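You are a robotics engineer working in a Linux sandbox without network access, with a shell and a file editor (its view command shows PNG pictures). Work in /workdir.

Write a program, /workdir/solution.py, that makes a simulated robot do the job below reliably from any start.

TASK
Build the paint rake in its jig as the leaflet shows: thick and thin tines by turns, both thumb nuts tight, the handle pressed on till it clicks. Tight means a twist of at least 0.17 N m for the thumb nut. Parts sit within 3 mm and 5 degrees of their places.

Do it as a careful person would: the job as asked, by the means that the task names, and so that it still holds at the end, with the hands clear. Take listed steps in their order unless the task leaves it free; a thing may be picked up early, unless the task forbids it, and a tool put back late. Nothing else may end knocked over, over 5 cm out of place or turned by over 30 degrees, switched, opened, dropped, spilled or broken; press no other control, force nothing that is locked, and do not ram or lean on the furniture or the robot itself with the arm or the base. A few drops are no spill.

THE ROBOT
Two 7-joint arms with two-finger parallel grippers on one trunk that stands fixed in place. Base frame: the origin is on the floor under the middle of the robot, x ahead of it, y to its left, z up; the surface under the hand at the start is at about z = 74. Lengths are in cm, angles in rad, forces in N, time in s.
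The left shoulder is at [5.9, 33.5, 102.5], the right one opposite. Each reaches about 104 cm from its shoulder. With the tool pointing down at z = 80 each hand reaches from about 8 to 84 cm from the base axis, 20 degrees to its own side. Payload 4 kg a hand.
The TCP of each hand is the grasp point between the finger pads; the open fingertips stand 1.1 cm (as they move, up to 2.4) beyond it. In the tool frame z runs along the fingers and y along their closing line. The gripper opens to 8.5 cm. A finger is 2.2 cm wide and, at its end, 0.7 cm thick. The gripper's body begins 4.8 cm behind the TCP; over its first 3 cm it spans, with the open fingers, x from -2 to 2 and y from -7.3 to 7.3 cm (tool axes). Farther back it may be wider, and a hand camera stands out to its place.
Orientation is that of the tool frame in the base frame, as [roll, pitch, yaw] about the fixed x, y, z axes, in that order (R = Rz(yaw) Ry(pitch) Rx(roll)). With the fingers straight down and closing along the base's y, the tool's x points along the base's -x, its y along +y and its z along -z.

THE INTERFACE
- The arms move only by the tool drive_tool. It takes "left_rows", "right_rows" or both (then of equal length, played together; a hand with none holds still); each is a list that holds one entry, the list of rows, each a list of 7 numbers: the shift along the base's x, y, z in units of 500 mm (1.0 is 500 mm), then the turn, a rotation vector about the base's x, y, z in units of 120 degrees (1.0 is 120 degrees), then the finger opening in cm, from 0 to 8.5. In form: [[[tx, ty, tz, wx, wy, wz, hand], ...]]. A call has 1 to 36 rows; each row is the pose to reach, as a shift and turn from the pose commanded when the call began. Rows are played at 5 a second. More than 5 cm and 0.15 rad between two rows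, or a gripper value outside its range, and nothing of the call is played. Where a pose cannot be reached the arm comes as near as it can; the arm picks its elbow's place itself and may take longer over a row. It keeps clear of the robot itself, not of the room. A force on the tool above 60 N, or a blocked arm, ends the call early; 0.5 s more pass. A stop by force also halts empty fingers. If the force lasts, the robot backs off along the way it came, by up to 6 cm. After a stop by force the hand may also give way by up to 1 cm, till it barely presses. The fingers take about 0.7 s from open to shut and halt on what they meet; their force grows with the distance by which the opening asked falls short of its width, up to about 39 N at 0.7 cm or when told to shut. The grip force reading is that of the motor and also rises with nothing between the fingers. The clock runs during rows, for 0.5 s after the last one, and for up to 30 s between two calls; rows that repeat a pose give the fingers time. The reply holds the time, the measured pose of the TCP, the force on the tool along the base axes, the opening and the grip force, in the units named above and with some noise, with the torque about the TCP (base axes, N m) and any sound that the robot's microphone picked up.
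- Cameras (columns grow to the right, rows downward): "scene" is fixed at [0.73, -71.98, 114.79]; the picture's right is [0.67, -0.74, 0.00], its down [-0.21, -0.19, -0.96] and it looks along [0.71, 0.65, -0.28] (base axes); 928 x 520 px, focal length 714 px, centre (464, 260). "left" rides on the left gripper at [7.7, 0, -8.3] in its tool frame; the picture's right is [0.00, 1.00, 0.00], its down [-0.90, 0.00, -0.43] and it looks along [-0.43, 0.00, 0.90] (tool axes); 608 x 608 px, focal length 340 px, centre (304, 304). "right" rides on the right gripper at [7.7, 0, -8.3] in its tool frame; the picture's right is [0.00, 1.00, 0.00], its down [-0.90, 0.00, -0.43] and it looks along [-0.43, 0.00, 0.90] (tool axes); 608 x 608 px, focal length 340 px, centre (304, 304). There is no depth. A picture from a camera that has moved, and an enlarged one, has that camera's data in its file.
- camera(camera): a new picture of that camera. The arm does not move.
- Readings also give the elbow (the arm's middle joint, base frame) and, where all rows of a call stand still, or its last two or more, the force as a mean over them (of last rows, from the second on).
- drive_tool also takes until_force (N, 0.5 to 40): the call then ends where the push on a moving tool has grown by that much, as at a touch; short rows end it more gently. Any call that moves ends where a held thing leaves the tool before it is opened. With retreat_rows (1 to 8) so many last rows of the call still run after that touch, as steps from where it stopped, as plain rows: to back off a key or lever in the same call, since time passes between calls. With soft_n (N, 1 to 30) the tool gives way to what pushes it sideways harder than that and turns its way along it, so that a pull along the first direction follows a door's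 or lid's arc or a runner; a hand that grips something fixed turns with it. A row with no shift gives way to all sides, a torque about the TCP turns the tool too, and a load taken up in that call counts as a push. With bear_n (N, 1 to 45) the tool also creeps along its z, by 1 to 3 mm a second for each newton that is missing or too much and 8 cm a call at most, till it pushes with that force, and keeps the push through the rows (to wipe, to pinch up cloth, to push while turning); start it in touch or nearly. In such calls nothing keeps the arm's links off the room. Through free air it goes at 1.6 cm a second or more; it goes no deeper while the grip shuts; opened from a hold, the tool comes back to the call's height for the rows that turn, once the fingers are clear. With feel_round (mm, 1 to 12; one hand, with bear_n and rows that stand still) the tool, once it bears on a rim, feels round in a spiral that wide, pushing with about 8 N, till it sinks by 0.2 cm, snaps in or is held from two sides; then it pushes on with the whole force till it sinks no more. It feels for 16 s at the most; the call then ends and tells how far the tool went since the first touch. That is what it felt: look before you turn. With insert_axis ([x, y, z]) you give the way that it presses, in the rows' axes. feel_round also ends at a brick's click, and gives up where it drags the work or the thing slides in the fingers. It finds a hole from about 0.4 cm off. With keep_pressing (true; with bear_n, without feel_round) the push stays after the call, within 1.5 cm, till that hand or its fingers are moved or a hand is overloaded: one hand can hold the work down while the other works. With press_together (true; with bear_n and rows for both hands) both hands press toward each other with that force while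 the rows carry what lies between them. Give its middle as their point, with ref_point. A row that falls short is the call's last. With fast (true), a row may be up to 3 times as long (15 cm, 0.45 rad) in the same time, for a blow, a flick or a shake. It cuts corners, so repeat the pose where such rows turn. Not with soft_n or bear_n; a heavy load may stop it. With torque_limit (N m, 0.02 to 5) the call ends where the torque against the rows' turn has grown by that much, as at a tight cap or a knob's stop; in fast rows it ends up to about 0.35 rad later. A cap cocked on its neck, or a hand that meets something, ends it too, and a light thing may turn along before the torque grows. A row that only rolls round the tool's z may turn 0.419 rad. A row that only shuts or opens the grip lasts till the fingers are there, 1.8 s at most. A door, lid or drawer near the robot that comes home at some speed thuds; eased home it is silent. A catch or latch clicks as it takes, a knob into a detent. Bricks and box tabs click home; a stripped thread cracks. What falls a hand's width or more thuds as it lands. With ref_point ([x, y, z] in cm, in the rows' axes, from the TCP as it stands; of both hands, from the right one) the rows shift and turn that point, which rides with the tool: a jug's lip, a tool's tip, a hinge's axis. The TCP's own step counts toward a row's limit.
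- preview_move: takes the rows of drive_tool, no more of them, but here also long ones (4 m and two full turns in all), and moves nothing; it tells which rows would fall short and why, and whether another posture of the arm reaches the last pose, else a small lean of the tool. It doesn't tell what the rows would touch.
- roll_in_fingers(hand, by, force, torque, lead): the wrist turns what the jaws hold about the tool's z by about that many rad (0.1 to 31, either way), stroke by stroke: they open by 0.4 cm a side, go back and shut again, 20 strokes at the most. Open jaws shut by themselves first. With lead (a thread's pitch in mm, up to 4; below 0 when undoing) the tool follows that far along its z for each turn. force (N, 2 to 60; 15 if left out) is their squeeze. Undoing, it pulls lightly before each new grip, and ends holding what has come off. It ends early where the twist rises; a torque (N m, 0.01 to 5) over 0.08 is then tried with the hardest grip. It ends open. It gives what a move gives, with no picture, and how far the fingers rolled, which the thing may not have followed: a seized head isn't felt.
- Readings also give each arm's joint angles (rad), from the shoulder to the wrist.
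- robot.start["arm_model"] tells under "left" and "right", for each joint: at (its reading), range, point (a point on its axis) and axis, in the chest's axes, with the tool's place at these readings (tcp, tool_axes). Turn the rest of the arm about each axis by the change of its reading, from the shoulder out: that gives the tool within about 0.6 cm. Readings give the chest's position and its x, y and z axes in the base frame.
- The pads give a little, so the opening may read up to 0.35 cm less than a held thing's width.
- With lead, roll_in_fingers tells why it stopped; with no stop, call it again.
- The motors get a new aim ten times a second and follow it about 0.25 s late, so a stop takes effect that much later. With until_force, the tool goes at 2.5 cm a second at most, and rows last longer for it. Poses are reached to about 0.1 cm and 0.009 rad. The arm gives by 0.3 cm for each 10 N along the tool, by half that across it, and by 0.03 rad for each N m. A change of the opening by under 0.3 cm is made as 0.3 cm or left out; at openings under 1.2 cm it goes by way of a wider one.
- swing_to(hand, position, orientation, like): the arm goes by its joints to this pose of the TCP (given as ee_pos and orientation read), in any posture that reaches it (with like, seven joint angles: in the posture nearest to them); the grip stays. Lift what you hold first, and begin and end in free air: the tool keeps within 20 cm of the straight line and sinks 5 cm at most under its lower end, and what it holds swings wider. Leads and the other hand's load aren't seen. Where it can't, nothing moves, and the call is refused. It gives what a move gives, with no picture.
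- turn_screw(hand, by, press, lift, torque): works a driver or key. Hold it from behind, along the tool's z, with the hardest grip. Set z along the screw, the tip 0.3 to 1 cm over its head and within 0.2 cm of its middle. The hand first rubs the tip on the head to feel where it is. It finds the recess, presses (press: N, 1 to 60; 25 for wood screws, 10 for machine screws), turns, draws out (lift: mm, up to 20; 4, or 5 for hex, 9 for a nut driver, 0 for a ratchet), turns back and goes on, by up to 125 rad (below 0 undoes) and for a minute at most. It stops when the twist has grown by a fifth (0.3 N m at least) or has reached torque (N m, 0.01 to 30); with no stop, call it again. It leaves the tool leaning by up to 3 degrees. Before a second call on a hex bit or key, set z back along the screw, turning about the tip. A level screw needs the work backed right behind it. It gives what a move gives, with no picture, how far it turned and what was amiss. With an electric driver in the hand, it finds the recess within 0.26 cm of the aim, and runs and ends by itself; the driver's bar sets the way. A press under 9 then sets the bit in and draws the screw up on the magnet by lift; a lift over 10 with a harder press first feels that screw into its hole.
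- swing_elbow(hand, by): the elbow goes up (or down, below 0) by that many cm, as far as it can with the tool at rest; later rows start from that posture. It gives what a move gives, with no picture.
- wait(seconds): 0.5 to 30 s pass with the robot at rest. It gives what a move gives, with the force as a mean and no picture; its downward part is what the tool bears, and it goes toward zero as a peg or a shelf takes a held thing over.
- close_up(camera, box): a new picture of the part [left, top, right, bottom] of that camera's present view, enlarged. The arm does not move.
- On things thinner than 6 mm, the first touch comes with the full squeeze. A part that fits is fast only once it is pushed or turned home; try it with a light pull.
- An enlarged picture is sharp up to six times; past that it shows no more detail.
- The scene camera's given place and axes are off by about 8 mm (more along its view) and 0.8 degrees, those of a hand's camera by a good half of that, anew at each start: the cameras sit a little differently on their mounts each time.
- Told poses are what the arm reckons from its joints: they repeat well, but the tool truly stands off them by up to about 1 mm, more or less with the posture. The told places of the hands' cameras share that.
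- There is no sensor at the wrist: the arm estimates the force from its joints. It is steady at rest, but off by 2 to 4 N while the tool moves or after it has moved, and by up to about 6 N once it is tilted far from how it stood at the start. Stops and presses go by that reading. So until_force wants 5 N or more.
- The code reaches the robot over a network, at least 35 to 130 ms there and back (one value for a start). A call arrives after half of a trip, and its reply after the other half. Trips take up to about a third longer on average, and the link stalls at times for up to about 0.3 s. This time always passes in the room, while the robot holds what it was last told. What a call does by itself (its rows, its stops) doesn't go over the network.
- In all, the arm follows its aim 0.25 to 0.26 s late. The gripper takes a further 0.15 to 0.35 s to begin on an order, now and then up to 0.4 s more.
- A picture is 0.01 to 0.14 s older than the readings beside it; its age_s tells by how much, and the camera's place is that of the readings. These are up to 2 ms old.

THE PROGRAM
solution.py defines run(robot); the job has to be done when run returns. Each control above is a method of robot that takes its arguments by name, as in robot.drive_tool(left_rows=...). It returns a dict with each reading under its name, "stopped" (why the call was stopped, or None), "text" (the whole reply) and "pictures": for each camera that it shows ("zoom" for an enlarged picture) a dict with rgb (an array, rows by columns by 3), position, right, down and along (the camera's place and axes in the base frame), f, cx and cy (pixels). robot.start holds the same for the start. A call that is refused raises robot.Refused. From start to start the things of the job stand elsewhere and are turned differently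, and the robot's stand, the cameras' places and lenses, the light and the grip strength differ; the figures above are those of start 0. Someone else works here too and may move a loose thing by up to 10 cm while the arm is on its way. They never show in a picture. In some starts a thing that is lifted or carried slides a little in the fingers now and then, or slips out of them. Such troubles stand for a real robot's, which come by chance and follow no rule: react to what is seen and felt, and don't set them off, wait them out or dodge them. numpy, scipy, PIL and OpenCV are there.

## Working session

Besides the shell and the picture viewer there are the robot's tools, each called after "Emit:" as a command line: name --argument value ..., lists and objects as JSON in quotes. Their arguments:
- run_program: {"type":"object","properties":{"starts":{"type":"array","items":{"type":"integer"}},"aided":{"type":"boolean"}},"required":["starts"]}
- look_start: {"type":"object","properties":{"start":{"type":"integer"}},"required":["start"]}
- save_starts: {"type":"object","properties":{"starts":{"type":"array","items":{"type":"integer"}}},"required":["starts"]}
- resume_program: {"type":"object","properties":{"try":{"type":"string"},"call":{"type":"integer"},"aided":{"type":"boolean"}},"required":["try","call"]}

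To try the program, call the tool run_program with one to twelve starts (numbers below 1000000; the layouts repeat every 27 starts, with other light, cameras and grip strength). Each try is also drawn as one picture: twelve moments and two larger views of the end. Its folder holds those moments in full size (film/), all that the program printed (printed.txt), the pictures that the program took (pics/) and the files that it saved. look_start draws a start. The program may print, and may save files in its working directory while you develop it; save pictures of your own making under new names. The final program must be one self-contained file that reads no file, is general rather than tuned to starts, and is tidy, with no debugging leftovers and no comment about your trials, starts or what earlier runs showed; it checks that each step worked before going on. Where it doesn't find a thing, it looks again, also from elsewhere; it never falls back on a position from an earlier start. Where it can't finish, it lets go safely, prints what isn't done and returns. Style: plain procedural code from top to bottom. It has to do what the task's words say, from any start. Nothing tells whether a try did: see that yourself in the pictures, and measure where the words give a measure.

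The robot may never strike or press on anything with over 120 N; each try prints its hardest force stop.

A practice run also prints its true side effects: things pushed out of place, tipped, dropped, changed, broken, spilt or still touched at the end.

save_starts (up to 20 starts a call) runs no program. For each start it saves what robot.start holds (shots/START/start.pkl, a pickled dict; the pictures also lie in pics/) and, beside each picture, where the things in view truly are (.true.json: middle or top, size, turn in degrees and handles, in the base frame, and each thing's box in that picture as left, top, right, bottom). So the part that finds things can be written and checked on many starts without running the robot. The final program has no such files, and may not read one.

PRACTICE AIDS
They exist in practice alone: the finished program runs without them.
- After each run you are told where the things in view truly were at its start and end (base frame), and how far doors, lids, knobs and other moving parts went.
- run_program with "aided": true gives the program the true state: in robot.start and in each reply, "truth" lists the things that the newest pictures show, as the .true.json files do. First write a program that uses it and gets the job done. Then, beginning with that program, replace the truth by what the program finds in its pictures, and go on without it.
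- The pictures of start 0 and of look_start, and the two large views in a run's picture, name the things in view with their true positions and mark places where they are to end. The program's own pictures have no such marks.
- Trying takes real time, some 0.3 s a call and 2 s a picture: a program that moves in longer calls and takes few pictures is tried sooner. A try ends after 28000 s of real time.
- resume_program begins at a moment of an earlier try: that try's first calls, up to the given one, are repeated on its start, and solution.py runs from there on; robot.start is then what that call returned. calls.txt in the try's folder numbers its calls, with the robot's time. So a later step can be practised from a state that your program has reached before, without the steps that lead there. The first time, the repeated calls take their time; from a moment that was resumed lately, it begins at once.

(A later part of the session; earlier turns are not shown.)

```bash
cd /workdir && wc -l src/*.py && ls dev
```

```text
   11 src/00_head.py
  225 src/10_motion.py
  207 src/20_camera.py
  112 src/22_shapes.py
  110 src/23_fit.py
  230 src/24_search.py
  110 src/30_clear.py
  178 src/35_survey.py
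  308 src/40_pick.py
  124 src/50_seat.py
  118 src/55_fasten.py
  120 src/60_jig.py
  136 src/70_job.py
 1989 total
24_search_old.txt
build.sh
c1.py
c2.py
c3.py
cal1.py
cal2.py
col.py
d1.py
d2.py
d3.py
d4.py
devtools.py
e1.py
e2.py
ed.py
edit1.py
edit2.py
ends.py
f1.py
f10.py
f11.py
f12.py
f2.py
f3.py
f4.py
f5.py
f6.py
f7.py
f8.py
f9.py
final_035.txt
g1.py
g2.py
g3.py
geo.py
h1.py
h2.py
h3.py
j1.py
lib.py
list.py
list.txt
list2.py
m.png
mont.py
mv.py
notes.py
o1.txt
o2.txt
p1.py
peek.py
pics.py
r0.png
r1.png
r1.py
r2.png
r2.py
r3.py
r4.py
r5.py
r6.py
r7.py
r8.py
r9.py
s1.py
s2.py
scene33.pkl
scene35.pkl
scene37.pkl
scene38.pkl
seq.py
t1.py
w1.py
x0.py
x1.py
x2.py
```

```bash
cd /workdir && cat src/00_head.py src/10_motion.py src/20_camera.py
```

```text
"""Build the paint rake in its jig: spine, thick tines, thin tines, clamp bar, thumb nuts, handle."""

from itertools import product

import cv2
import numpy as np
from scipy import ndimage
from scipy.optimize import least_squares
from scipy.spatial.transform import Rotation


# ---------------------------------------------------------------- small helpers

UP = np.array([0.0, 0.0, 1.0])
HANDS = ("left", "right")
SIDE = {"left": 1, "right": -1}
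OTHER = {"left": "right", "right": "left"}


class Trouble(Exception):
    """A step could not be finished."""


class Mishap(Exception):
    """One go at a step failed; the step is begun again."""


def unit(v):
    v = np.asarray(v, float)
    return v / np.linalg.norm(v, axis=-1, keepdims=True)


def flat(v):
    return np.array([v[0], v[1], 0.0])


def at_height(p, z):
    return np.array([p[0], p[1], z])


def heading(angle):
    return np.array([np.cos(angle), np.sin(angle), 0.0])


def bearing(v):
    return np.arctan2(v[1], v[0])


def wrap(angle):
    return (angle + np.pi) % (2 * np.pi) - np.pi


def turn(vector):
    return Rotation.from_rotvec(vector).as_matrix()


def turn_between(r_from, r_to):
    return Rotation.from_matrix(r_to @ r_from.T).as_rotvec()


def swing(a, b):
    """The shortest turn that takes the unit vector a to b, as a rotation vector."""
    axis = np.cross(a, b)
    size = np.linalg.norm(axis)
    return axis / size * np.arctan2(size, np.dot(a, b)) if size > 1e-9 else np.zeros(3)


def angle_between(a, b):
    return np.arccos(np.clip(np.dot(a, b), -1, 1))


def frame(x, z):
    """Right-handed axes with the given z and with x as near to the given one as may be."""
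    z = unit(z)
    y = unit(np.cross(z, x))
    return np.column_stack([np.cross(y, z), y, z])


def pointing(yaw, z=-UP):
    """Tool axes: straight down with the camera's side toward yaw, then leant to point along z."""
    return turn(swing(-UP, unit(z))) @ frame(heading(yaw), -UP)


def leaning(toward, angle):
    """The direction that leans from straight down toward a bearing."""
    return heading(toward) * np.sin(angle) - UP * np.cos(angle)


# ---------------------------------------------------------------- the arms

UPPER_ARM, FOREARM = 42.1, 31.4
WRIST_LENGTH = 31.0     # from the TCP back to the wrist's middle
ARM_REACH = 72.0        # from the shoulder to the wrist, with a margin
ARM_FOLD = 29.0         # the same with the elbow bent as far as it goes
TWIST_LIMIT = 2.85      # of the last joint, with a margin

robot = None
now = {}                # the newest readings
asked = {}              # the opening that each hand was last told
shoulder = {}
things = []             # all that is known on the table
mounted = {}            # the parts that are in the jig, by kind and place along it
held = {}               # for a hand that holds something: the thing, and its place and axes in the tool frame


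def take_readings(readings):
    now.update({name: value for name, value in readings.items() if name != "pictures"})
    for hand, (thing, grip_p, grip_r) in held.items():
        p, r = tool(hand)
        thing.update(p=p + r @ grip_p, r=r @ grip_r)


def call(control, **arguments):
    try:
        reply = getattr(robot, control)(**arguments)
    except robot.Refused as refusal:
        raise Mishap("a call was refused: %s" % refusal)
    take_readings(reply)
    if control!='camera' and control!='close_up': trace(control,arguments,reply) #D
    for hand in list(held):
        if "left the tool" in (reply["stopped"] or "") or opening(hand) < 0.2:
            raise Mishap("the %s slipped out of the fingers" % held.pop(hand)[0]["kind"])
    return reply


def tool(hand):
    return np.array(now[hand + "_ee_pos"], float), Rotation.from_euler("xyz", now[hand + "_orientation"]).as_matrix()


def opening(hand):
    return now[hand + "_opening"]


def force(hand):
    return np.array(now[hand + "_ft_force"], float)


def fingertips(gap):
    """How far the fingertips stand beyond the TCP at this opening."""
    return np.interp(gap, [0, 1.2, 2.5, 4, 6, 7.5, 8.5], [2.4, 2.39, 2.33, 2.17, 1.83, 1.43, 1.1])


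def stretch(hand, p, r):
    return np.linalg.norm(p - WRIST_LENGTH * r[:, 2] - shoulder[hand])


def twist(hand, p, r):
    """The tool's roll, counted from the posture in which the last joint is at mid-range."""
    arm = p - WRIST_LENGTH * r[:, 2] - shoulder[hand]
    across = np.cross(UP, arm)
    neutral = frame(np.cross(r[:, 2], across), r[:, 2])
    return np.arctan2(-r[:, 0] @ neutral[:, 1], r[:, 0] @ neutral[:, 0])


def wrist_bend(hand, p, r):
    """How far the tool is bent down from the forearm's line, with the elbow up. Past zero the wrist may flip."""
    arm = p - WRIST_LENGTH * r[:, 2] - shoulder[hand]
    length = np.linalg.norm(arm)
    dip = np.arccos(np.clip((length ** 2 + FOREARM ** 2 - UPPER_ARM ** 2) / (2 * length * FOREARM), -1, 1))
    return r[:, 2] @ turn(unit(np.cross(UP, arm)) * (dip + np.pi / 2)) @ arm / length


def reachable(hand, p, r):
    return (ARM_FOLD < stretch(hand, p, r) < ARM_REACH and abs(twist(hand, p, r)) < TWIST_LIMIT
            and wrist_bend(hand, p, r) > 0.15)


def row(shift, rotation, gap):
    return [*(np.asarray(shift) / 50), *(np.asarray(rotation) / np.radians(120)), float(gap)]


def drive(hand, shift=(0, 0, 0), rotation=(0, 0, 0), step=3.0, rest=0, **options):
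    """One straight move from the pose last commanded, in rows of at most step cm."""
    shift, rotation = np.array(shift, float), np.array(rotation, float)
    n = min(int(max(np.linalg.norm(shift) / step, np.linalg.norm(rotation) / 0.12)) + 1, 36 - rest)
    rows = [row(shift * k, rotation * k, asked[hand]) for k in np.minimum(np.arange(1, n + rest + 1) / n, 1)]
    return call("drive_tool", **{hand + "_rows": [rows]}, **options)


def set_fingers(hand, gap):
    asked[hand] = gap
    drive(hand)
    for _ in range(4):
        before = opening(hand)
        if abs(before - gap) < 0.2:
            break
        drive(hand)
        if abs(opening(hand) - before) < 0.05:
            break
    return opening(hand)


def path_between(hand, p0, r0, p, r, step):
    """Poses on a straight line to (p, r), rolling the way that keeps the last joint in range."""
    start = twist(hand, p0, r0)
    if np.allclose(r0, tool(hand)[1], atol=0.05):
        joints = now[hand + "_joint angles"]
        last, flipped = -SIDE[hand] * joints[6], abs(joints[4]) > 2
        start = last if flipped else last + wrap(start - last)
    lean = swing(r0[:, 2], r[:, 2])
    roll = -turn_between(turn(lean) @ r0, r) @ r[:, 2]
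    if np.linalg.norm(lean) > 0.05 or abs(roll) > 0.3:
        twists = [twist(hand, p0 + (p - p0) * k, turn(lean * k) @ r0 @ turn(-UP * roll * k)) for k in np.linspace(0, 1, 21)]
        roll -= 2 * np.pi * np.round((start + wrap(np.diff(twists)).sum()) / (2 * np.pi))
    n = int(max(np.linalg.norm(p - p0) / step, (np.linalg.norm(lean) + abs(roll)) / 0.14)) + 1
    return [(p0 + (p - p0) * k, turn(lean * k) @ r0 @ turn(-UP * roll * k)) for k in np.arange(1, n + 1) / n]


def go(hand, p, r=None, gap=None):
    """Move the tool straight to a pose, gently if it holds something; tells whether it got there."""
    p = np.asarray(p, float)
    r = tool(hand)[1] if r is None else r
    if gap is not None:
        asked[hand] = gap
    poses = [tool(hand)] + path_between(hand, *tool(hand), p, r, 2.0 if hand in held else 4.0)
    for first in range(0, len(poses) - 1, 20):
        p0, r0 = poses[first]
        rows = [row(pk - p0, turn_between(r0, rk), asked[hand]) for pk, rk in poses[first + 1:first + 21]]
        if call("drive_tool", **{hand + "_rows": [rows]})["stopped"]:
            return False
    p1, r1 = tool(hand)
    return np.linalg.norm(p1 - p) < 0.6 and np.linalg.norm(turn_between(r1, r)) < 0.05


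def settle(hand, p, r, points=((0, 0, 0),), within=0.05, tries=8):
    """Nudge the tool till the given points of its frame are where the pose (p, r) has them."""
    points = np.array(points, float)
    for k in range(tries + 1):
        p1, r1 = tool(hand)
        miss = np.linalg.norm(((p1 - p) + points @ (r1 - r).T) * [1, 1, 0.4], axis=1).max()
        if miss < within * (1 + 0.08 * k) or k == tries:
            return miss
        rotation = turn_between(r1, r)
        middle = points.mean(axis=0)
        gain = 1.0 if miss > 0.2 else 0.7
        drive(hand, gain * (p + r @ middle - p1 - turn(rotation) @ r1 @ middle), gain * rotation)


# ---------------------------------------------------------------- the hand cameras

CAMERA_PLACE = np.array([7.7, 0.0, -8.3])       # in the tool frame
PICTURE = 608
mount = {hand: np.zeros(6) for hand in HANDS}   # shift and turn of each camera from where it is said to be
told_mount = {}                                 # each camera's told place and axes on the tool, and the told places' bias
table = {"z": 74.0, "front": 0.0, "left": 99.0}  # its height, its near edge, and how far left the hands may go
table_tint = {}                                 # the table's colour as each camera sees it


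def gripper_boxes(gap):
    """The gripper's shape in the tool frame, as rows of [low corner, high corner]."""
    tip, half = fingertips(gap), gap / 2
    finger = [((-1.1, half, tip - 3.8), (1.1, half + 0.75, tip)),
              ((-1.1, half + 0.7, tip - 3.8), (1.1, half + 1.5, tip - 0.9)),
              ((-1.4, half, tip - 6.5), (1.4, half + 3.1, tip - 3.3)),
              ((-2.0, half + 0.3, -9.0), (2.0, 6.4 + gap / 9, tip - 5.6))]
    mirrored = [((lo[0], -hi[1], lo[2]), (hi[0], -lo[1], hi[2])) for lo, hi in finger]
    body = [((-2.0, -4.5, -9.0), (2.0, 4.5, -4.8)), ((-3.8, -4.5, -15.0), (3.8, 4.5, -7.0))]
    return np.array(finger + mirrored + body)


def aim_view(view, offset):
    """Set a view's place and axes from the told ones and the camera's offset on its mount."""
    view["at"] = view["told_at"] + view["told_axes"] @ offset[:3]
    view["axes"] = view["told_axes"] @ turn(offset[3:])
    return view


def as_view(hand, shot):
    """A picture with its camera's pose. That pose is newer than the arm's last readings, so it replaces them."""
    view = {"hand": hand, "rgb": shot["rgb"], "f": shot["f"], "middle": np.array([shot["cx"], shot["cy"]]) - 0.5,
            "told_at": np.array(shot["position"], float), "blurred": {},
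            "told_axes": Rotation.from_matrix(np.column_stack([shot["right"], shot["down"], shot["along"]])).as_matrix()}
    if hand in told_mount:
        place, axes, bias = told_mount[hand]
        view["told_at"] -= bias
        r = view["told_axes"] @ axes.T
        take_readings({hand + "_ee_pos": view["told_at"] - r @ place,
                       hand + "_orientation": Rotation.from_matrix(r).as_euler("xyz")})
    view.update(tool=tool(hand), gap=opening(hand), moving=[hand_body(*tool(OTHER[hand]), opening(OTHER[hand]))])
    if hand in held:
        view["moving"].append(dict(held[hand][0]))
    return aim_view(view, mount[hand])


def tie_to_tool(hand, views):
    """Split the told camera places into a place on the tool and a level bias, and take the bias off."""
    terms = np.vstack([np.hstack([view["tool"][1], np.eye(3)[:, :2]]) for view in views])
    solved = np.linalg.lstsq(terms, np.concatenate([view["told_at"] - view["tool"][0] for view in views]), rcond=None)[0]
    axes = Rotation.from_matrix([view["tool"][1].T @ view["told_axes"] for view in views]).mean().as_matrix()
    told_mount[hand] = solved[:3], axes, flat(solved[3:])
    for view in views:
        view["told_at"] -= flat(solved[3:])
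        aim_view(view, mount[hand])


def picture(hand):
    return as_view(hand, call("camera", camera=hand)["pictures"][hand])


def enlarged(hand, points, margin=1.0):
    """A picture of the part of the view that holds these points."""
    p, r = tool(hand)
    place, axes, _ = told_mount[hand]
    view = aim_view({"told_at": p + r @ place, "told_axes": r @ axes, "middle": PICTURE / 2,
                     "f": robot.start["pictures"][hand]["f"]}, mount[hand])
    points = np.atleast_2d(points)
    depth = np.maximum(depth_of(view, points), 3)
    uv = np.clip(project(view, points), 0, PICTURE)
    half = int(max(np.ptp(uv, axis=0).max() / 2 + margin * view["f"] / depth.min(), PICTURE / 12 + 1))
    if half > 0.42 * PICTURE:
        return picture(hand)
    u, v = np.clip((uv.min(axis=0) + uv.max(axis=0)) / 2, half, PICTURE - half).astype(int).tolist()
    return as_view(hand, call("close_up", camera=hand, box=[u - half, v - half, u + half, v + half])["pictures"]["zoom"])


def depth_of(view, points):
    return (points - view["at"]) @ view["axes"][:, 2]


def project(view, points):
    q = (points - view["at"]) @ view["axes"]
    return q[..., :2] / np.maximum(q[..., 2:], 0.5) * view["f"] + view["middle"]


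def rays(view, uv):
    flat_uv = (uv - view["middle"]) / view["f"]
    return unit(np.concatenate([flat_uv, np.ones_like(flat_uv[..., :1])], axis=-1) @ view["axes"].T)


def in_sight(view, points, margin=0.1):
    """Which points lie inside the picture and are not hidden by the gripper."""
    uv = project(view, points)
    seen = (depth_of(view, points) > 3) & (uv > 3).all(axis=-1) & (uv < PICTURE - 4).all(axis=-1)
    p, r = view["tool"]
    eye = (view["at"] - p) @ r
    line = ((points - view["at"]) @ r).astype(np.float32) + 1e-6
    for low, high in gripper_boxes(view["gap"]):
        a, b = (low - margin - eye) / line, (high + margin - eye) / line
        enter, leave = np.minimum(a, b).max(axis=-1), np.maximum(a, b).min(axis=-1)
        seen &= (enter > leave) | (enter > 1) | (leave < 0)
    return seen


def blurred(view, sigma):
    sigma = round(sigma, 1)
    if sigma not in view["blurred"]:
        view["blurred"][sigma] = cv2.GaussianBlur(view["rgb"].astype(np.float32), (0, 0), sigma)
    return view["blurred"][sigma]


def sample(view, uv, sigma=0.7):
    uv = uv.astype(np.float32)
    return cv2.remap(blurred(view, sigma), uv[..., 0], uv[..., 1], cv2.INTER_LINEAR, borderMode=cv2.BORDER_REPLICATE)


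def level_grid(middle, half, step):
    ticks = np.arange(-half, half + 1) * step
    x, y = np.meshgrid(ticks, ticks)
    return np.dstack([x, y, np.zeros_like(x)]) + middle


def viewpoint(hand, target, distance, yaw, z=-UP, slant=0.25):
    """A tool pose that has the target at that distance from the camera, slant rad off the tool's axis."""
    sight = np.array([-np.sin(slant), 0, np.cos(slant)])
    outward = bearing(target - shoulder[hand])
    for lean in np.arange(0, 0.9, 0.05):
        r = turn(swing(-UP, leaning(outward, lean))) @ pointing(yaw, z)
        p = target - r @ (CAMERA_PLACE + distance * sight)
        if stretch(hand, p, r) < ARM_REACH - 3:
            break
    return p, r


def match_patch(view, template, point, reach, least):
    """Where in the view a level patch round the point looks like the template, or None."""
    step = 0.07
    area = sample(view, project(view, level_grid(point, len(template) // 2 + reach, step)))
    score = cv2.matchTemplate(area, template, cv2.TM_CCOEFF_NORMED)
    v, u = np.unravel_index(score.argmax(), score.shape)
    if score[v, u] < least or min(u, v) == 0 or max(u, v) == 2 * reach:
        return None
    q = score[v - 1:v + 2, u - 1:u + 2].astype(float)
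    slope = np.array([q[1, 2] - q[1, 0], q[2, 1] - q[0, 1]]) / 2
    mixed = (q[2, 2] + q[0, 0] - q[0, 2] - q[2, 0]) / 4
    curve = np.array([[q[1, 2] + q[1, 0] - 2 * q[1, 1], mixed], [mixed, q[2, 1] + q[0, 1] - 2 * q[1, 1]]])
    if np.linalg.eigvalsh(curve)[1] > -0.003:
        return None
    shift = np.array([u, v]) - reach - np.linalg.solve(curve, slope)
    return project(view, point + np.append(shift * step, 0))


def landmarks(views, middle):
    """Corners and spots near table height, each with the view that shows it."""
    grid = level_grid(middle, 300, 0.1)
    marks = []
    for view in views[::2]:
        grey = cv2.GaussianBlur(sample(view, project(view, grid)).mean(axis=2), (0, 0), 1.2)
        mask = cv2.erode(in_sight(view, grid).astype(np.uint8), np.ones((21, 21)))
        corners = cv2.goodFeaturesToTrack(grey, 70, 0.01, 12, mask=mask, blockSize=9)
        for u, v in [] if corners is None else corners[:, 0].astype(int):
            if all(np.linalg.norm(grid[v, u] - point) > 1 for point, _ in marks):
                marks.append((grid[v, u], view))
    return marks


def calibrate(hand, views, middle):
    """Find how the camera sits on its mount from landmarks seen in several views; gives the landmarks."""
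    marks = landmarks(views, middle)
    offset = mount[hand].copy()
    for reach, least in ((22, 0.85), (6, 0.93), (3, 0.95)):
        uv, weight = np.zeros((len(marks), len(views), 2)), np.zeros((len(marks), len(views)))
        seen = [in_sight(view, np.array([point for point, _ in marks]), 0.4) for view in views]
        for i, (point, source) in enumerate(marks):
            template = sample(source, project(source, level_grid(point, 11, 0.07)))
            for k, view in enumerate(views):
                found = match_patch(view, template, point, reach, least) if seen[k][i] else None
                if found is not None:
                    uv[i, k], weight[i, k] = found, 1
        good = weight.sum(axis=1) >= 3
        log('  cal',hand,len(views),'marks',len(marks),'good',good.sum(),'obs',weight[good].sum()) #D
        if good.sum() < 10:
            return None
        uv, weight, marks = uv[good], weight[good], [mark for mark, keep in zip(marks, good) if keep]

        def misses(trial):
            eyes = np.array([aim_view(view, trial)["at"] for view in views])
            lines = np.stack([rays(view, uv[:, k]) for k, view in enumerate(views)], axis=1)
            across = (np.eye(3) - lines[..., :, None] * lines[..., None, :]) * weight[..., None, None]
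            points = np.linalg.solve(across.sum(axis=1), (across @ eyes[..., None]).sum(axis=1))[..., 0]
            return np.cross(points[:, None] - eyes, lines), points

        for scale in (0.2, 0.05, 0.03):
            offset = least_squares(lambda trial: misses(trial)[0][weight > 0].ravel(), offset, loss="cauchy",
                                   f_scale=scale, x_scale=[1, 1, 1, 0.02, 0.02, 0.02]).x
            miss, points = misses(offset)
            miss = np.linalg.norm(miss, axis=2)
            weight = (weight > 0) / (1 + (miss / (3 * scale)) ** 2)
        marks = [(point, source) for point, (_, source) in zip(points, marks)]
    log('  cal',hand,offset[:3],np.degrees(offset[3:]),'miss',np.percentile(miss[weight>0],[50,90]).round(3).tolist(),'z',np.percentile(points[:,2],[10,25,50,75])) #D
    if np.median(miss[weight > 0]) > 0.08:
        return None
    mount[hand] = offset
    return points
```

```bash
cd /workdir && cat src/22_shapes.py src/23_fit.py src/24_search.py
```

```text
# ---------------------------------------------------------------- the shapes of the parts
# A shape is a table of edge points (place, tangent, the two faces' normals, smooth or sharp)
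# and a list of solids (low corner, high corner, round or square), both in the part's own frame.

def block(low, high):
    low, high, axes = np.array(low, float), np.array(high, float), np.eye(3)
    edges = []
    for i, j, k in ((0, 1, 2), (1, 2, 0), (2, 0, 1)):
        n = int(2.5 * np.sqrt(high[i] - low[i]) + (high[i] - low[i]) / 3) + 1
        for along in low[i] + (np.arange(n) + 0.5) / n * (high[i] - low[i]):
            for a, side_j in ((low[j], -1), (high[j], 1)):
                for b, side_k in ((low[k], -1), (high[k], 1)):
                    point = along * axes[i] + a * axes[j] + b * axes[k]
                    edges.append([*point, *axes[i], *(side_j * axes[j]), *(side_k * axes[k]), 0])
    return {"edges": np.array(edges), "solids": [(low, high, False)]}


def rim(x, radius, z, first, second, smooth=False):
    """Edge points of a level circle between two faces, whose normals are given as (outward, upward)."""
    edges = []
    for out in map(heading, np.linspace(0, 2 * np.pi, int(18 + 16 * radius), endpoint=False)):
        edges.append([*([x, 0, z] + radius * out), *np.cross(UP, out),
                      *(first[0] * out + first[1] * UP), *(second[0] * out + second[1] * UP), smooth])
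    return edges


def hole(x, radius, z, facing):
    return {"edges": np.array(rim(x, radius, z, (0, facing), (0, facing))), "solids": []}


def lathe(x, profile):
    """A turned shape about an upright axis; the profile lists (radius, z) from the bottom up."""
    profile = np.array(profile, float)
    slopes = unit(np.diff(profile, axis=0))
    normals = np.vstack([(0, -1), slopes[:, ::-1] * [1, -1], (0, 1)])
    edges, solids = [], []
    for (radius, z), below, above in zip(profile, normals, normals[1:]):
        edges += rim(x, radius, z, below, above, smooth=below[0] * above[0] != 0)
    for start, end, slope, normal in zip(profile, profile[1:], slopes, normals[1:]):
        radius, length = min(start[0], end[0]), end[1] - start[1]
        if length < 0.3:
            continue
        solids.append((np.array([x - radius, -radius, start[1]]), np.array([x + radius, radius, end[1]]), True))
        n = int(length / 0.3) + 1
        for radius, z in start + np.outer((np.arange(n) + 0.5) / n, end - start):
            for angle in np.arange(36) * np.pi / 18:
                out, before, after = heading(angle), heading(angle - np.pi / 36), heading(angle + np.pi / 36)
                edges.append([*([x, 0, z] + radius * out), *(slope[0] * out + slope[1] * UP),
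                              *(normal[0] * before + normal[1] * UP), *(normal[0] * after + normal[1] * UP), 1])
    return {"edges": np.array(edges), "solids": solids}


def joined(*pieces):
    return {"edges": np.vstack([piece["edges"] for piece in pieces if len(piece["edges"])]),
            "solids": [solid for piece in pieces for solid in piece["solids"]]}


def jig_post(end):
    def piece(low, high):
        return block(*np.sort(np.array([low, high]) * [end, 1, 1], axis=0))

    def wall(low, high):
        edges = piece(low, high)["edges"]
        return {"edges": edges[edges[:, 2] == POCKET_TOP], "solids": piece(low, high)["solids"]}

    return joined(piece((9.27, -2.18, 1.1), (12.72, 2.18, POCKET_FLOOR)),
                  wall((9.7, 1.55, POCKET_FLOOR), (11.88, 2.2, POCKET_TOP)),
                  wall((9.7, -2.2, POCKET_FLOOR), (11.88, -1.55, POCKET_TOP)),
                  wall((12.08, -2.2, POCKET_FLOOR), (12.72, 2.2, POCKET_TOP)))


def tine(radius):
    return lathe(0, [(0.09, -4.0), (radius, -3.1), (radius, 0), (0.62, 0), (0.62, 0.93), (0.565, 1.0)])


CORNERS = np.array(list(np.ndindex(2, 2, 2)))
POCKET_FLOOR, POCKET_TOP = 5.8, 6.6
STUDS = (-10.2, 10.2)
HOLES = {"thick": (-7.2, -2.4, 2.4, 7.2), "thin": (-4.8, 0.0, 4.8)}
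BORE = {"thick": 0.385, "thin": 0.23}
SHAPES = {
    "jig": joined(block((-13.48, -3.96, 0.1), (13.48, 3.96, 1.1)), jig_post(1), jig_post(-1)),
    "spine": joined(block((-11.78, -1.29, 0), (11.78, 1.29, 1.4)),
                    *[lathe(x, [(0.28, 1.4), (0.28, 4.4), (0.205, 4.5)]) for x in STUDS],
                    *[hole(x, BORE[kind], z, facing) for kind in HOLES for x in HOLES[kind]
                      for z, facing in ((0, -1), (1.4, 1))]),
    "thick": tine(0.358),
    "thin": tine(0.204),
    "clamp": joined(block((-11.77, -1.28, 0.02), (11.77, 1.28, 0.99)), lathe(0, [(0.39, 1.0), (0.39, 2.29), (0.28, 2.4)]),
                    *[hole(x, 0.39, z, facing) for x in STUDS for z, facing in ((0, -1), (1.0, 1))]),
    "nut": joined(lathe(0, [(1.158, 0), (1.235, 0.085), (1.235, 1.115), (1.158, 1.2)]), hole(0, 0.333, 0, -1), hole(0, 0.333, 1.2, 1)),
    "handle": joined(lathe(0, [(1.38, 0), (1.38, 1.7), (1.05, 2.65), (1.33, 4.3), (1.33, 7.1), (0.97, 7.8)]),
                     hole(0, 0.55, 0, -1)),
    "board": block((-13, -10, 0), (13, 10, 0.9)),
    "rack": joined(block((-11, -8.5, 0), (11, 8.5, 0.9)), dict(block((-9.4, -5, 0.9), (9.4, 5, 5.1)), edges=[])),
    "leaflet": block((-21.5, 0, 0), (21.5, 8, 28.2)),
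}


def part(kind, p, r):
    return {"kind": kind, "p": np.array(p, float), "r": r, "score": 0.0}


def place_of(thing, points):
    """Points of a thing's own frame, in the base frame."""
    return thing["p"] + np.asarray(points, float) @ thing["r"].T


def own(thing, points):
    return (points - thing["p"]) @ thing["r"]


# ---------------------------------------------------------------- fitting a shape to pictures

FREE = (3, 3, 3, 0.5, 0.5, 0.5)                 # how far a pose may be off: along and about three axes
ON_TABLE = (3, 3, 0.1, 0.003, 0.003, 0.5)


def hidden_by(thing, eye, points):
    """Which points the thing hides from the eye."""
    eye, lines = own(thing, eye), (points - eye) @ thing["r"] + 1e-9
    hidden = np.zeros(len(points), bool)
    for low, high, is_round in SHAPES[thing["kind"]]["solids"]:
        a, b = (low + 0.02 - eye) / lines, (high - 0.02 - eye) / lines
        enter, leave = np.minimum(a, b).max(axis=1), np.maximum(a, b).min(axis=1)
        if is_round:
            offset, run = (eye - (low + high) / 2)[:2], lines[:, :2]
            length = (run ** 2).sum(axis=1)
            nearest = -run @ offset / length
            chord = nearest ** 2 - (offset @ offset - ((high[0] - low[0]) / 2 - 0.02) ** 2) / length
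            half = np.sign(chord) * np.sqrt(abs(chord))
            enter, leave = np.maximum(enter, nearest - half), np.minimum(leave, nearest + half)
        hidden |= (enter < leave) & (enter < 1) & (leave > 0)
    return hidden


def visible_edges(thing, view, others):
    """The thing's edge points that the view shows, and their tangents."""
    edges = SHAPES[thing["kind"]]["edges"]
    sight = own(thing, view["at"]) - edges[:, :3]
    first, second = (sight * edges[:, 6:9]).sum(axis=1) > 0, (sight * edges[:, 9:12]).sum(axis=1) > 0
    edges = edges[np.where(edges[:, 12] > 0, first != second, first | second)]
    points, tangents = place_of(thing, edges[:, :3]), edges[:, 3:6] @ thing["r"].T
    seen = in_sight(view, points, 0.05) & (abs((unit(points - view["at"]) * tangents).sum(axis=1)) < 0.97)
    for other in [thing, *others, *view["moving"]] if seen.any() else []:
        seen &= ~hidden_by(other, view["at"], points)
    return points[seen], tangents[seen]


def edge_profiles(thing, view, others, reach):
    """For each visible edge point: how it moves with the pose, and the picture's edges across it (cm)."""
    points, tangents = visible_edges(thing, view, others)
    if len(points) < 4:
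        return None
    normals = unit(np.cross(tangents, points - view["at"]))
    uv = project(view, points)
    along = unit(project(view, points + 0.01 * tangents) - uv)
    across = along[:, ::-1] * [1, -1]
    scale = ((project(view, points + 0.01 * normals) - uv) * across).sum(axis=1) / 0.01
    pixel = 1 / np.median(abs(scale))
    step = max(reach, 4 * pixel) / 12
    offsets = np.arange(-14, 15) * step
    line = uv[:, None] + (scale[:, None] * offsets)[..., None] * across[:, None]
    sigma = float(np.clip(np.round(1.4 * step / pixel) / 2, 0.7, 2.5))
    colour = sum(sample(view, line + shift * sigma * along[:, None], sigma) for shift in (-2, 0, 2)) / 3
    change = (colour[:, 2:] - colour[:, :-2]) / (colour.mean(axis=1, keepdims=True) + 20)
    grey = change.mean(axis=2, keepdims=True)
    strength = np.sqrt(grey[..., 0] ** 2 + 2 * ((change - grey) ** 2).sum(axis=2)) * max(sigma, 1.2) * pixel / step
    before, here, after = strength[:, :-2], strength[:, 1:-1], strength[:, 2:]
    peak = (here > before) & (here >= after)
    places = offsets[2:-2] + step * np.where(peak, (after - before) / (2 * (2 * here - before - after) + 1e-9), 0)
    rival = ndimage.maximum_filter1d(here, 2 * int(max(4 * pixel / step, 4)) + 1, axis=1)
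    return (np.hstack([normals, np.cross(points - thing["p"], normals)]), places,
            peak * here ** 2 / (here ** 2 + 0.05 ** 2 + (0.3 * rival) ** 2), np.full(len(points), 0.012 + 0.4 * pixel))


def best_leap(motion, places, strength, stiffness, axes, reach):
    """Of many trial changes of the pose, the one that brings most edge points near an edge."""
    extent = (motion ** 2).mean(axis=0).reshape(2, 3).sum(axis=1).repeat(3) * [1, 1, 1, 8, 8, 8]
    spread = np.linalg.inv(stiffness + np.diag(extent) / (0.45 * reach) ** 2)
    nearness = np.zeros((len(motion), 31), np.float32)
    point, peak = np.nonzero(strength * (abs(places) < 1.2 * reach))
    nearness[point, np.round(places[point, peak] / (0.1 * reach)).astype(int) + 15] = strength[point, peak]
    nearness = cv2.GaussianBlur(nearness, (9, 1), 1.5)
    directions = np.kron(np.eye(2), axes).T
    batches = [np.random.default_rng(0).normal(size=(200, 6)) @ np.linalg.cholesky(spread).T]
    batches += [np.outer(np.linspace(-3, 3, 25), d / np.sqrt(d @ np.linalg.solve(spread, d))) for d in directions] * 2
    change = np.zeros(6)
    for batch in batches:
        trials = np.vstack([change, change + batch])
        tick = np.round(trials @ motion.T / (0.1 * reach)).clip(-15, 15).astype(int) + 15
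        change = trials[(nearness[np.arange(len(motion)), tick].sum(axis=1) - (trials @ stiffness * trials).sum(axis=1) / 4).argmax()]
    return change


def fit(thing, views, reach, slack=FREE, axes=np.eye(3), others=()):
    """The thing moved so that its edges lie on those in the views, with the share that do as its score.

    Edges are sought within reach cm; slack says how far the pose may be off along and about the axes."""
    start, thing = thing, dict(thing, score=0.0)
    stiffness = np.kron(np.eye(2), axes) @ np.diag(np.array(slack, float) ** -2) @ np.kron(np.eye(2), axes.T)
    for reach in [r for r in (reach, reach / 2, reach / 4) if r > 0.15] + [0.12, 0.1]:
        found = [f for f in (edge_profiles(thing, view, others, reach) for view in views) if f]
        if not found:
            return dict(start, score=0.0)
        motion, places, strength, noise = (np.concatenate(column) for column in zip(*found))
        so_far = np.concatenate([thing["p"] - start["p"], turn_between(start["r"], thing["r"])])
        change = best_leap(motion, places, strength, stiffness, thing["r"], reach) if reach > 0.15 else np.zeros(6)
        each = np.arange(len(places))
        for width in reach * np.array([0.4, 0.4, 0.3, 0.3, 0.2, 0.2]):
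            spread = np.hypot(width, noise)
            appeal = strength / (1 + ((places - (motion @ change)[:, None]) / spread[:, None]) ** 2) ** 2
            best = appeal.argmax(axis=1)
            weight = appeal[each, best] / spread ** 2 / 4
            change = np.linalg.solve(motion.T * weight @ motion + stiffness,
                                     motion.T * weight @ places[each, best] - stiffness @ so_far)
        thing.update(p=thing["p"] + change[:3], r=turn(change[3:]) @ thing["r"])
    close = abs(places - (motion @ change)[:, None]) < 2 * noise[:, None] + 0.01
    thing.update(score=(strength * close).max(axis=1).sum() / (len(places) + 5), count=len(places))
    return thing


# ---------------------------------------------------------------- finding things by colour and outline

# The bounds of each kind's colour against the table's: log red/green, log green/blue, log brightness.
COLOURS = {
    "jig": ((-9, -0.9, -9), (-0.27, -0.15, 0.3)),
    "board": ((-0.09, -0.02, 0.13), (0.05, 0.3, 9)),
    "rack": ((-0.09, -0.02, 0.13), (0.07, 0.4, 9)),
    "leaflet": ((-0.3, -0.35, 0.1), (-0.1, -0.1, 9)),
    "spine": ((0.045, 0.05, -0.9), (0.35, 0.6, 9)),
    "clamp": ((-0.07, -9, -9), (9, -0.5, 9)),
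    "handle": ((0.1, -0.03, -1.2), (0.6, 0.7, 0.05)),
    "nut": ((-0.32, -0.37, -9), (0.08, 0.25, -0.3)),
    "thick": ((-0.15, 0.28, -1.3), (0.3, 9, 9)),
    "thin": ((-0.3, -0.35, -0.7), (-0.06, -0.02, 9)),
}
# How each kind may show from above, the usual way first: length, width, and heights over the table.
ANY_HEIGHT = (0.5, 1.5, 2.7, 4.1, 5.6, 6.8, 8.0, 9.4, 10.8)
FOOTPRINTS = {
    "jig": [(27, 8, [1.0])],
    "board": [(26, 20, [0.9])],
    "rack": [(22, 17, [0.9])],
    "leaflet": [(42, 3, [1.0])],
    "spine": [(23.6, 2.4, [1.6]), (23.6, 2.4, ANY_HEIGHT[1:7])],
    "clamp": [(23.6, 2.4, [1.4]), (23.6, 2.4, ANY_HEIGHT[1:])],
    "handle": [(7.8, 2.6, [2.0]), (7.8, 2.6, ANY_HEIGHT[1:]), (2.4, 2.4, [7.5, 8.5, 17.0])],
    "nut": [(2.4, 2.4, [1.5]), (2.4, 2.4, ANY_HEIGHT[1:])],
    "thick": [(1.2, 1.2, [6.1, 8.2]), (4.6, 0.6, ANY_HEIGHT[:7])],
    "thin": [(1.2, 1.2, [6.1, 8.2]), (4.6, 0.4, ANY_HEIGHT[:7])],
}
STANDS = ("board", "rack", "jig")
BARS = ("spine", "clamp")
MIDDLE = {"spine": 0.7, "clamp": 0.5, "nut": 0.6, "handle": 3.9, "thick": -1.5, "thin": -1.5}
CELL = 0.25
POOR_FIT, GOOD_FIT, SURE_FIT = 0.4, 0.5, 0.7


def tint(colour):
    red, green, blue = np.moveaxis(np.log(colour + 4), -1, 0)
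    return np.stack([red - green, green - blue, (red + green + blue) / 3], axis=-1)


def tint_picture(view):
    """The view's colours against the table's, with nan where the gripper is in the way."""
    if "tint" not in view:
        colours = tint(blurred(view, 1.0)) - table_tint[view["hand"]]
        pixels = np.dstack(np.meshgrid(*[np.arange(1.5, PICTURE, 4)] * 2))
        colours[~in_sight(view, view["at"] + 30 * rays(view, pixels)).repeat(4, axis=0).repeat(4, axis=1)] = np.nan
        bare = colours[np.hypot(colours[..., 0], colours[..., 1]) < 0.04]
        view["tint"] = (colours - [0, 0, np.median(bare[:, 2]) if len(bare) > 5000 else 0]).astype(np.float32)
    return view["tint"]


def top_view(views, grid, others):
    """The colours that most of the views see at the points of a level grid, looking past the other things."""
    height, layers = grid[0, 0, 2], []
    for view in views:
        colours = tint_picture(view).copy()
        for other in others + view["moving"][1:]:
            for low, high, _ in SHAPES[other["kind"]]["solids"]:
                box = place_of(other, low + CORNERS * (high - low))
                if box[:, 2].max() > height + 0.6 and depth_of(view, box).min() > 3:
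                    box[:, 2] = np.maximum(box[:, 2], height)
                    cv2.fillConvexPoly(colours, cv2.convexHull(project(view, box).astype(np.int32)), (np.nan,) * 3)
        layers.append(cv2.remap(colours, project(view, grid).astype(np.float32), None, cv2.INTER_NEAREST,
                                borderValue=(np.nan,) * 3))
    layers = np.sort(layers, axis=0)
    count = np.isfinite(layers).sum(axis=0, keepdims=True)
    return np.nan_to_num(np.take_along_axis(layers, count // 2, 0) + np.take_along_axis(layers, (count - 1) // 2, 0))[0] / 2


def likeness(colours, kind):
    low, high = np.float32(COLOURS[kind])
    return np.clip(0.5 + np.minimum(colours - low, high - colours) / np.float32([0.05, 0.08, 0.2]), 0, 1).prod(axis=-1)


def ridges(colours, yaw):
    """From 0 to 1, how far each point of a top view differs in the same way from both sides of a line."""
    u, v = np.round(heading(yaw + np.pi / 2)[:2] / CELL).astype(int)
    both = (colours - np.roll(colours, (v, u), (0, 1))) * (colours - np.roll(colours, (-v, -u), (0, 1)))
    return np.sqrt(np.clip(both @ np.float32([1, 1, 0.1]) / 0.12 ** 2, 0, 1))


def colour_share(thing, views, others):
    """How much of the thing, as the views show it, has its kind's colour."""
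    low, high, _ = SHAPES[thing["kind"]]["solids"][-1 if thing["kind"] in BORE else 0]
    points = place_of(thing, low + np.random.default_rng(0).uniform(0.2, 0.8, (40, 3)) * (high - low))
    shares = []
    for view in views:
        seen = in_sight(view, points, 0.4)
        for other in others:
            seen &= ~hidden_by(other, view["at"], points)
        u, v = project(view, points[seen]).round().astype(int).T
        shares += list(likeness(tint_picture(view)[v, u], thing["kind"]))
    return np.nansum(shares) / (len(shares) + 5)


def spots_at(kind, colours, grid, length, width):
    """Where a top view has a patch of the kind's colour and of that size, as (score, place, bearing)."""
    like = likeness(colours, kind)
    border = 1.0 if length < 5 else 1.5
    offsets = level_grid(np.zeros(3), int((np.hypot(length, width) / 2 + 2 * border) / CELL), CELL)
    yaws = np.arange(0, np.pi, min(1.2 / length, 0.16)) if length > width else [0.0]
    scores = []
    for yaw in yaws:
        u, v = abs(offsets @ heading(yaw)), abs(offsets @ heading(yaw + np.pi / 2))
        outside = np.maximum(u - length / 2, v - width / 2) if length > width else np.hypot(u, v) - width / 2
        inner, ring = outside < 0, (outside > 0.3) & (outside < 0.3 + border)
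        scores.append(cv2.filter2D(like * ridges(colours, yaw) if width < 1 else like, -1,
                                   inner / inner.sum() - ring / ring.sum(), borderType=cv2.BORDER_CONSTANT))
    score, yaw = np.max(scores, axis=0), np.take(yaws, np.argmax(scores, axis=0))
    peaks = (score == ndimage.maximum_filter(score, int(min(width, 6) / CELL) + 4)) & (score > 0.2)
    return list(zip(score[peaks], grid[peaks], yaw[peaks]))


def how_far(point):
    return min(np.linalg.norm(flat(point - shoulder[hand])) for hand in HANDS)


def spots(kind, views, middle, radius, others, footprint):
    """Places and bearings where the kind may be, the likeliest first. A high one needs something to rest on."""
    length, width, heights = footprint
    found, kept = [], []
    for height in heights:
        grid = level_grid(at_height(middle, table["z"] + height), int(radius / CELL), CELL)
        found += spots_at(kind, top_view(views, grid, others), grid, length, width)
    for _, point, yaw in sorted(found, key=lambda spot: -spot[0])[:80]:
        rests = point[2] < table["z"] + 3 or any(
            distance_to(other, point[None]) < (9 if kind == "handle" else length / 2 + 1.5) for other in others)
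        apart = all(np.linalg.norm((point - other) * [1, 1, 0.6]) > max(1.0, length / 12) for other, _ in kept)
        if rests and apart and how_far(point) < 101 and point[0] > table["front"] and point[1] < table["left"]:
            kept.append((point, yaw))
    return kept


def resting_poses(kind, point, yaw, footprint):
    """The ways in which a part with that footprint may rest at the point."""
    length, width, heights = footprint
    level = turn(UP * yaw)
    if kind in STANDS:
        return [part(kind, at_height(point, table["z"]), level)]
    if kind in BARS:
        turns = [level @ turn([0, pitch, 0]) @ turn([roll, 0, 0]) for pitch in ((0, 0.3, -0.3) if len(heights) > 1 else [0])
                 for roll in (0, 1.57, -1.57, 1.9, -1.9, 2.4, -2.4, np.pi)]
    elif kind == "nut":
        turns = [level] + [turn(heading(a) * tilt) for tilt, step in ((0.7, 1.05), (1.57, 0.8)) for a in np.arange(0, 3.1 / tilt * 1.4, step)]
    elif length > width:
        turns = [frame(UP, end * heading(yaw) + rise * UP) for rise in ((0.13, 0.45, -0.2) if kind in BORE else (0, 0.4, -0.4))
                 for end in (1, -1)]
    else:
        return [part(kind, point - UP * (1.0 if kind in BORE else 7.6), level)]
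    return [part(kind, point - min(width / 8, 0.3) * UP - MIDDLE[kind] * r[:, 2], r) for r in turns]


def middle_of(thing):
    return place_of(thing, UP * MIDDLE.get(thing["kind"], 0))


def fits_well(thing, margin=0.0):
    """Whether a fit is to be believed. Bright steel mirrors what is round it, so its outline counts for less."""
    return thing["score"] > GOOD_FIT + margin - 0.09 * (thing["kind"] == "thin")


def could_rest(thing, others):
    """Whether a part in this pose neither floats nor reaches into the table or a stand, other than into a hole."""
    if thing["kind"] in BORE and thing["r"][2, 2] > 0.95:
        neck = place_of(thing, [(0, 0, -0.7)])
        return any(other["kind"] in ("rack", "spine") and distance_to(other, neck) < 0 and abs(own(other, neck)[0, 0]) < 8.5
                   for other in others)
    points = skin(thing)
    ground = np.full(len(points), table["z"])
    for stand in [other for other in others if other["kind"] in STANDS]:
        for low, high, _ in SHAPES[stand["kind"]]["solids"]:
            over = (abs(own(stand, points) - (low + high) / 2) < (high - low) / 2 - 0.4)[:, :2].all(axis=1)
            ground[over] = np.maximum(ground[over], stand["p"][2] + high[2])
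    return (ground - points[:, 2]).max() < 0.7 and clearance(thing, others) < 0.8


def best_fit(kind, views, point, yaw, footprint, others):
    """The part as it fits the views best near a spot. One that is far off, or a lying thin tine, is never sure."""
    slack = ON_TABLE if kind in STANDS else (3, 3, 0.3, 0.02, 0.02, 0.5) if footprint[0] < 2 else FREE
    views = [view for view in views if in_sight(view, point + level_grid(np.zeros(3), 1, footprint[0] / 3)).any()]
    views = sorted(views, key=lambda view: np.linalg.norm(view["at"] - point))[:10]
    reach = 2.4 if kind in STANDS else 0.6 if footprint[0] < 5 else 1.2
    fits = []
    for guess in resting_poses(kind, point, yaw, footprint):
        found = fit(guess, views, reach, slack, others=others)
        fits.append(found if kind in STANDS or could_rest(found, others) else dict(found, score=0.0))
        best = max(fits, key=lambda one: one["score"] - 0.06 * (kind in BARS and one["r"][2, 2] < -0.9))
        if len(fits) % {"nut": 1, "spine": 8, "clamp": 8}.get(kind, 2) == 0 and best["score"] > SURE_FIT + 0.04:
            break
    if best["score"]:
        best = fit(best, views, 0.5, slack, others=others)
    if DEBUG: print('   ',kind,point,round(yaw,2),np.array([f['score'] for f in fits]),round(best['score'],2),round(colour_share(best,views,others),2),middle_of(best)) #D
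    if how_far(point) > 80 or kind == "thin" and best["r"][2, 2] < 0.95:
        best["score"] = min(best["score"], SURE_FIT)
    return best if colour_share(best, views, others) > 0.35 else dict(best, score=0.0)


def is_known(thing, others):
    """Whether a like part among the others already takes this one's place."""
    like = list(BORE) if thing["kind"] in BORE else [thing["kind"]]
    return any(other["kind"] in like and distance_to(other, middle_of(thing)[None]) < 0.2 for other in others)


def search(kind, views, middle, radius, others, count=1):
    """Things of a kind that seem to be within the radius, the best fitting first; ends once count are sure."""
    found = []
    for footprint in FOOTPRINTS[kind]:
        for point, yaw in spots(kind, views, middle, radius, others, footprint)[:count + 5]:
            sure = [thing for thing in found if thing["score"] > SURE_FIT]
            if len(sure) < count and all(distance_to(thing, point[None]) > 0.3 for thing in sure):
                near = [other for other in others + sure if np.linalg.norm(other["p"] - point) < 40]
                thing = best_fit(kind, views, point, yaw, footprint, near)
                if thing["score"] > POOR_FIT and (kind in STANDS or not is_known(thing, others + sure)):
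                    found.append(thing)
        if sum(thing["score"] > SURE_FIT for thing in found) >= count:
            break
    return sorted(found, key=lambda thing: -thing["score"])


def find_leaflet(views):
    """The leaflet, which leans back from the long white line of its foot."""
    for point, yaw in spots("leaflet", views, np.array([75, 0, 0]), 45, [], FOOTPRINTS["leaflet"][0]):
        if abs(np.cos(yaw)) < 0.6:
            level = turn(UP * (yaw - np.pi))
            return [part("leaflet", at_height(point - 1.5 * level[:, 1], table["z"]), level @ turn([-0.3, 0, 0]))]
    return []
DEBUG=0 #D
```

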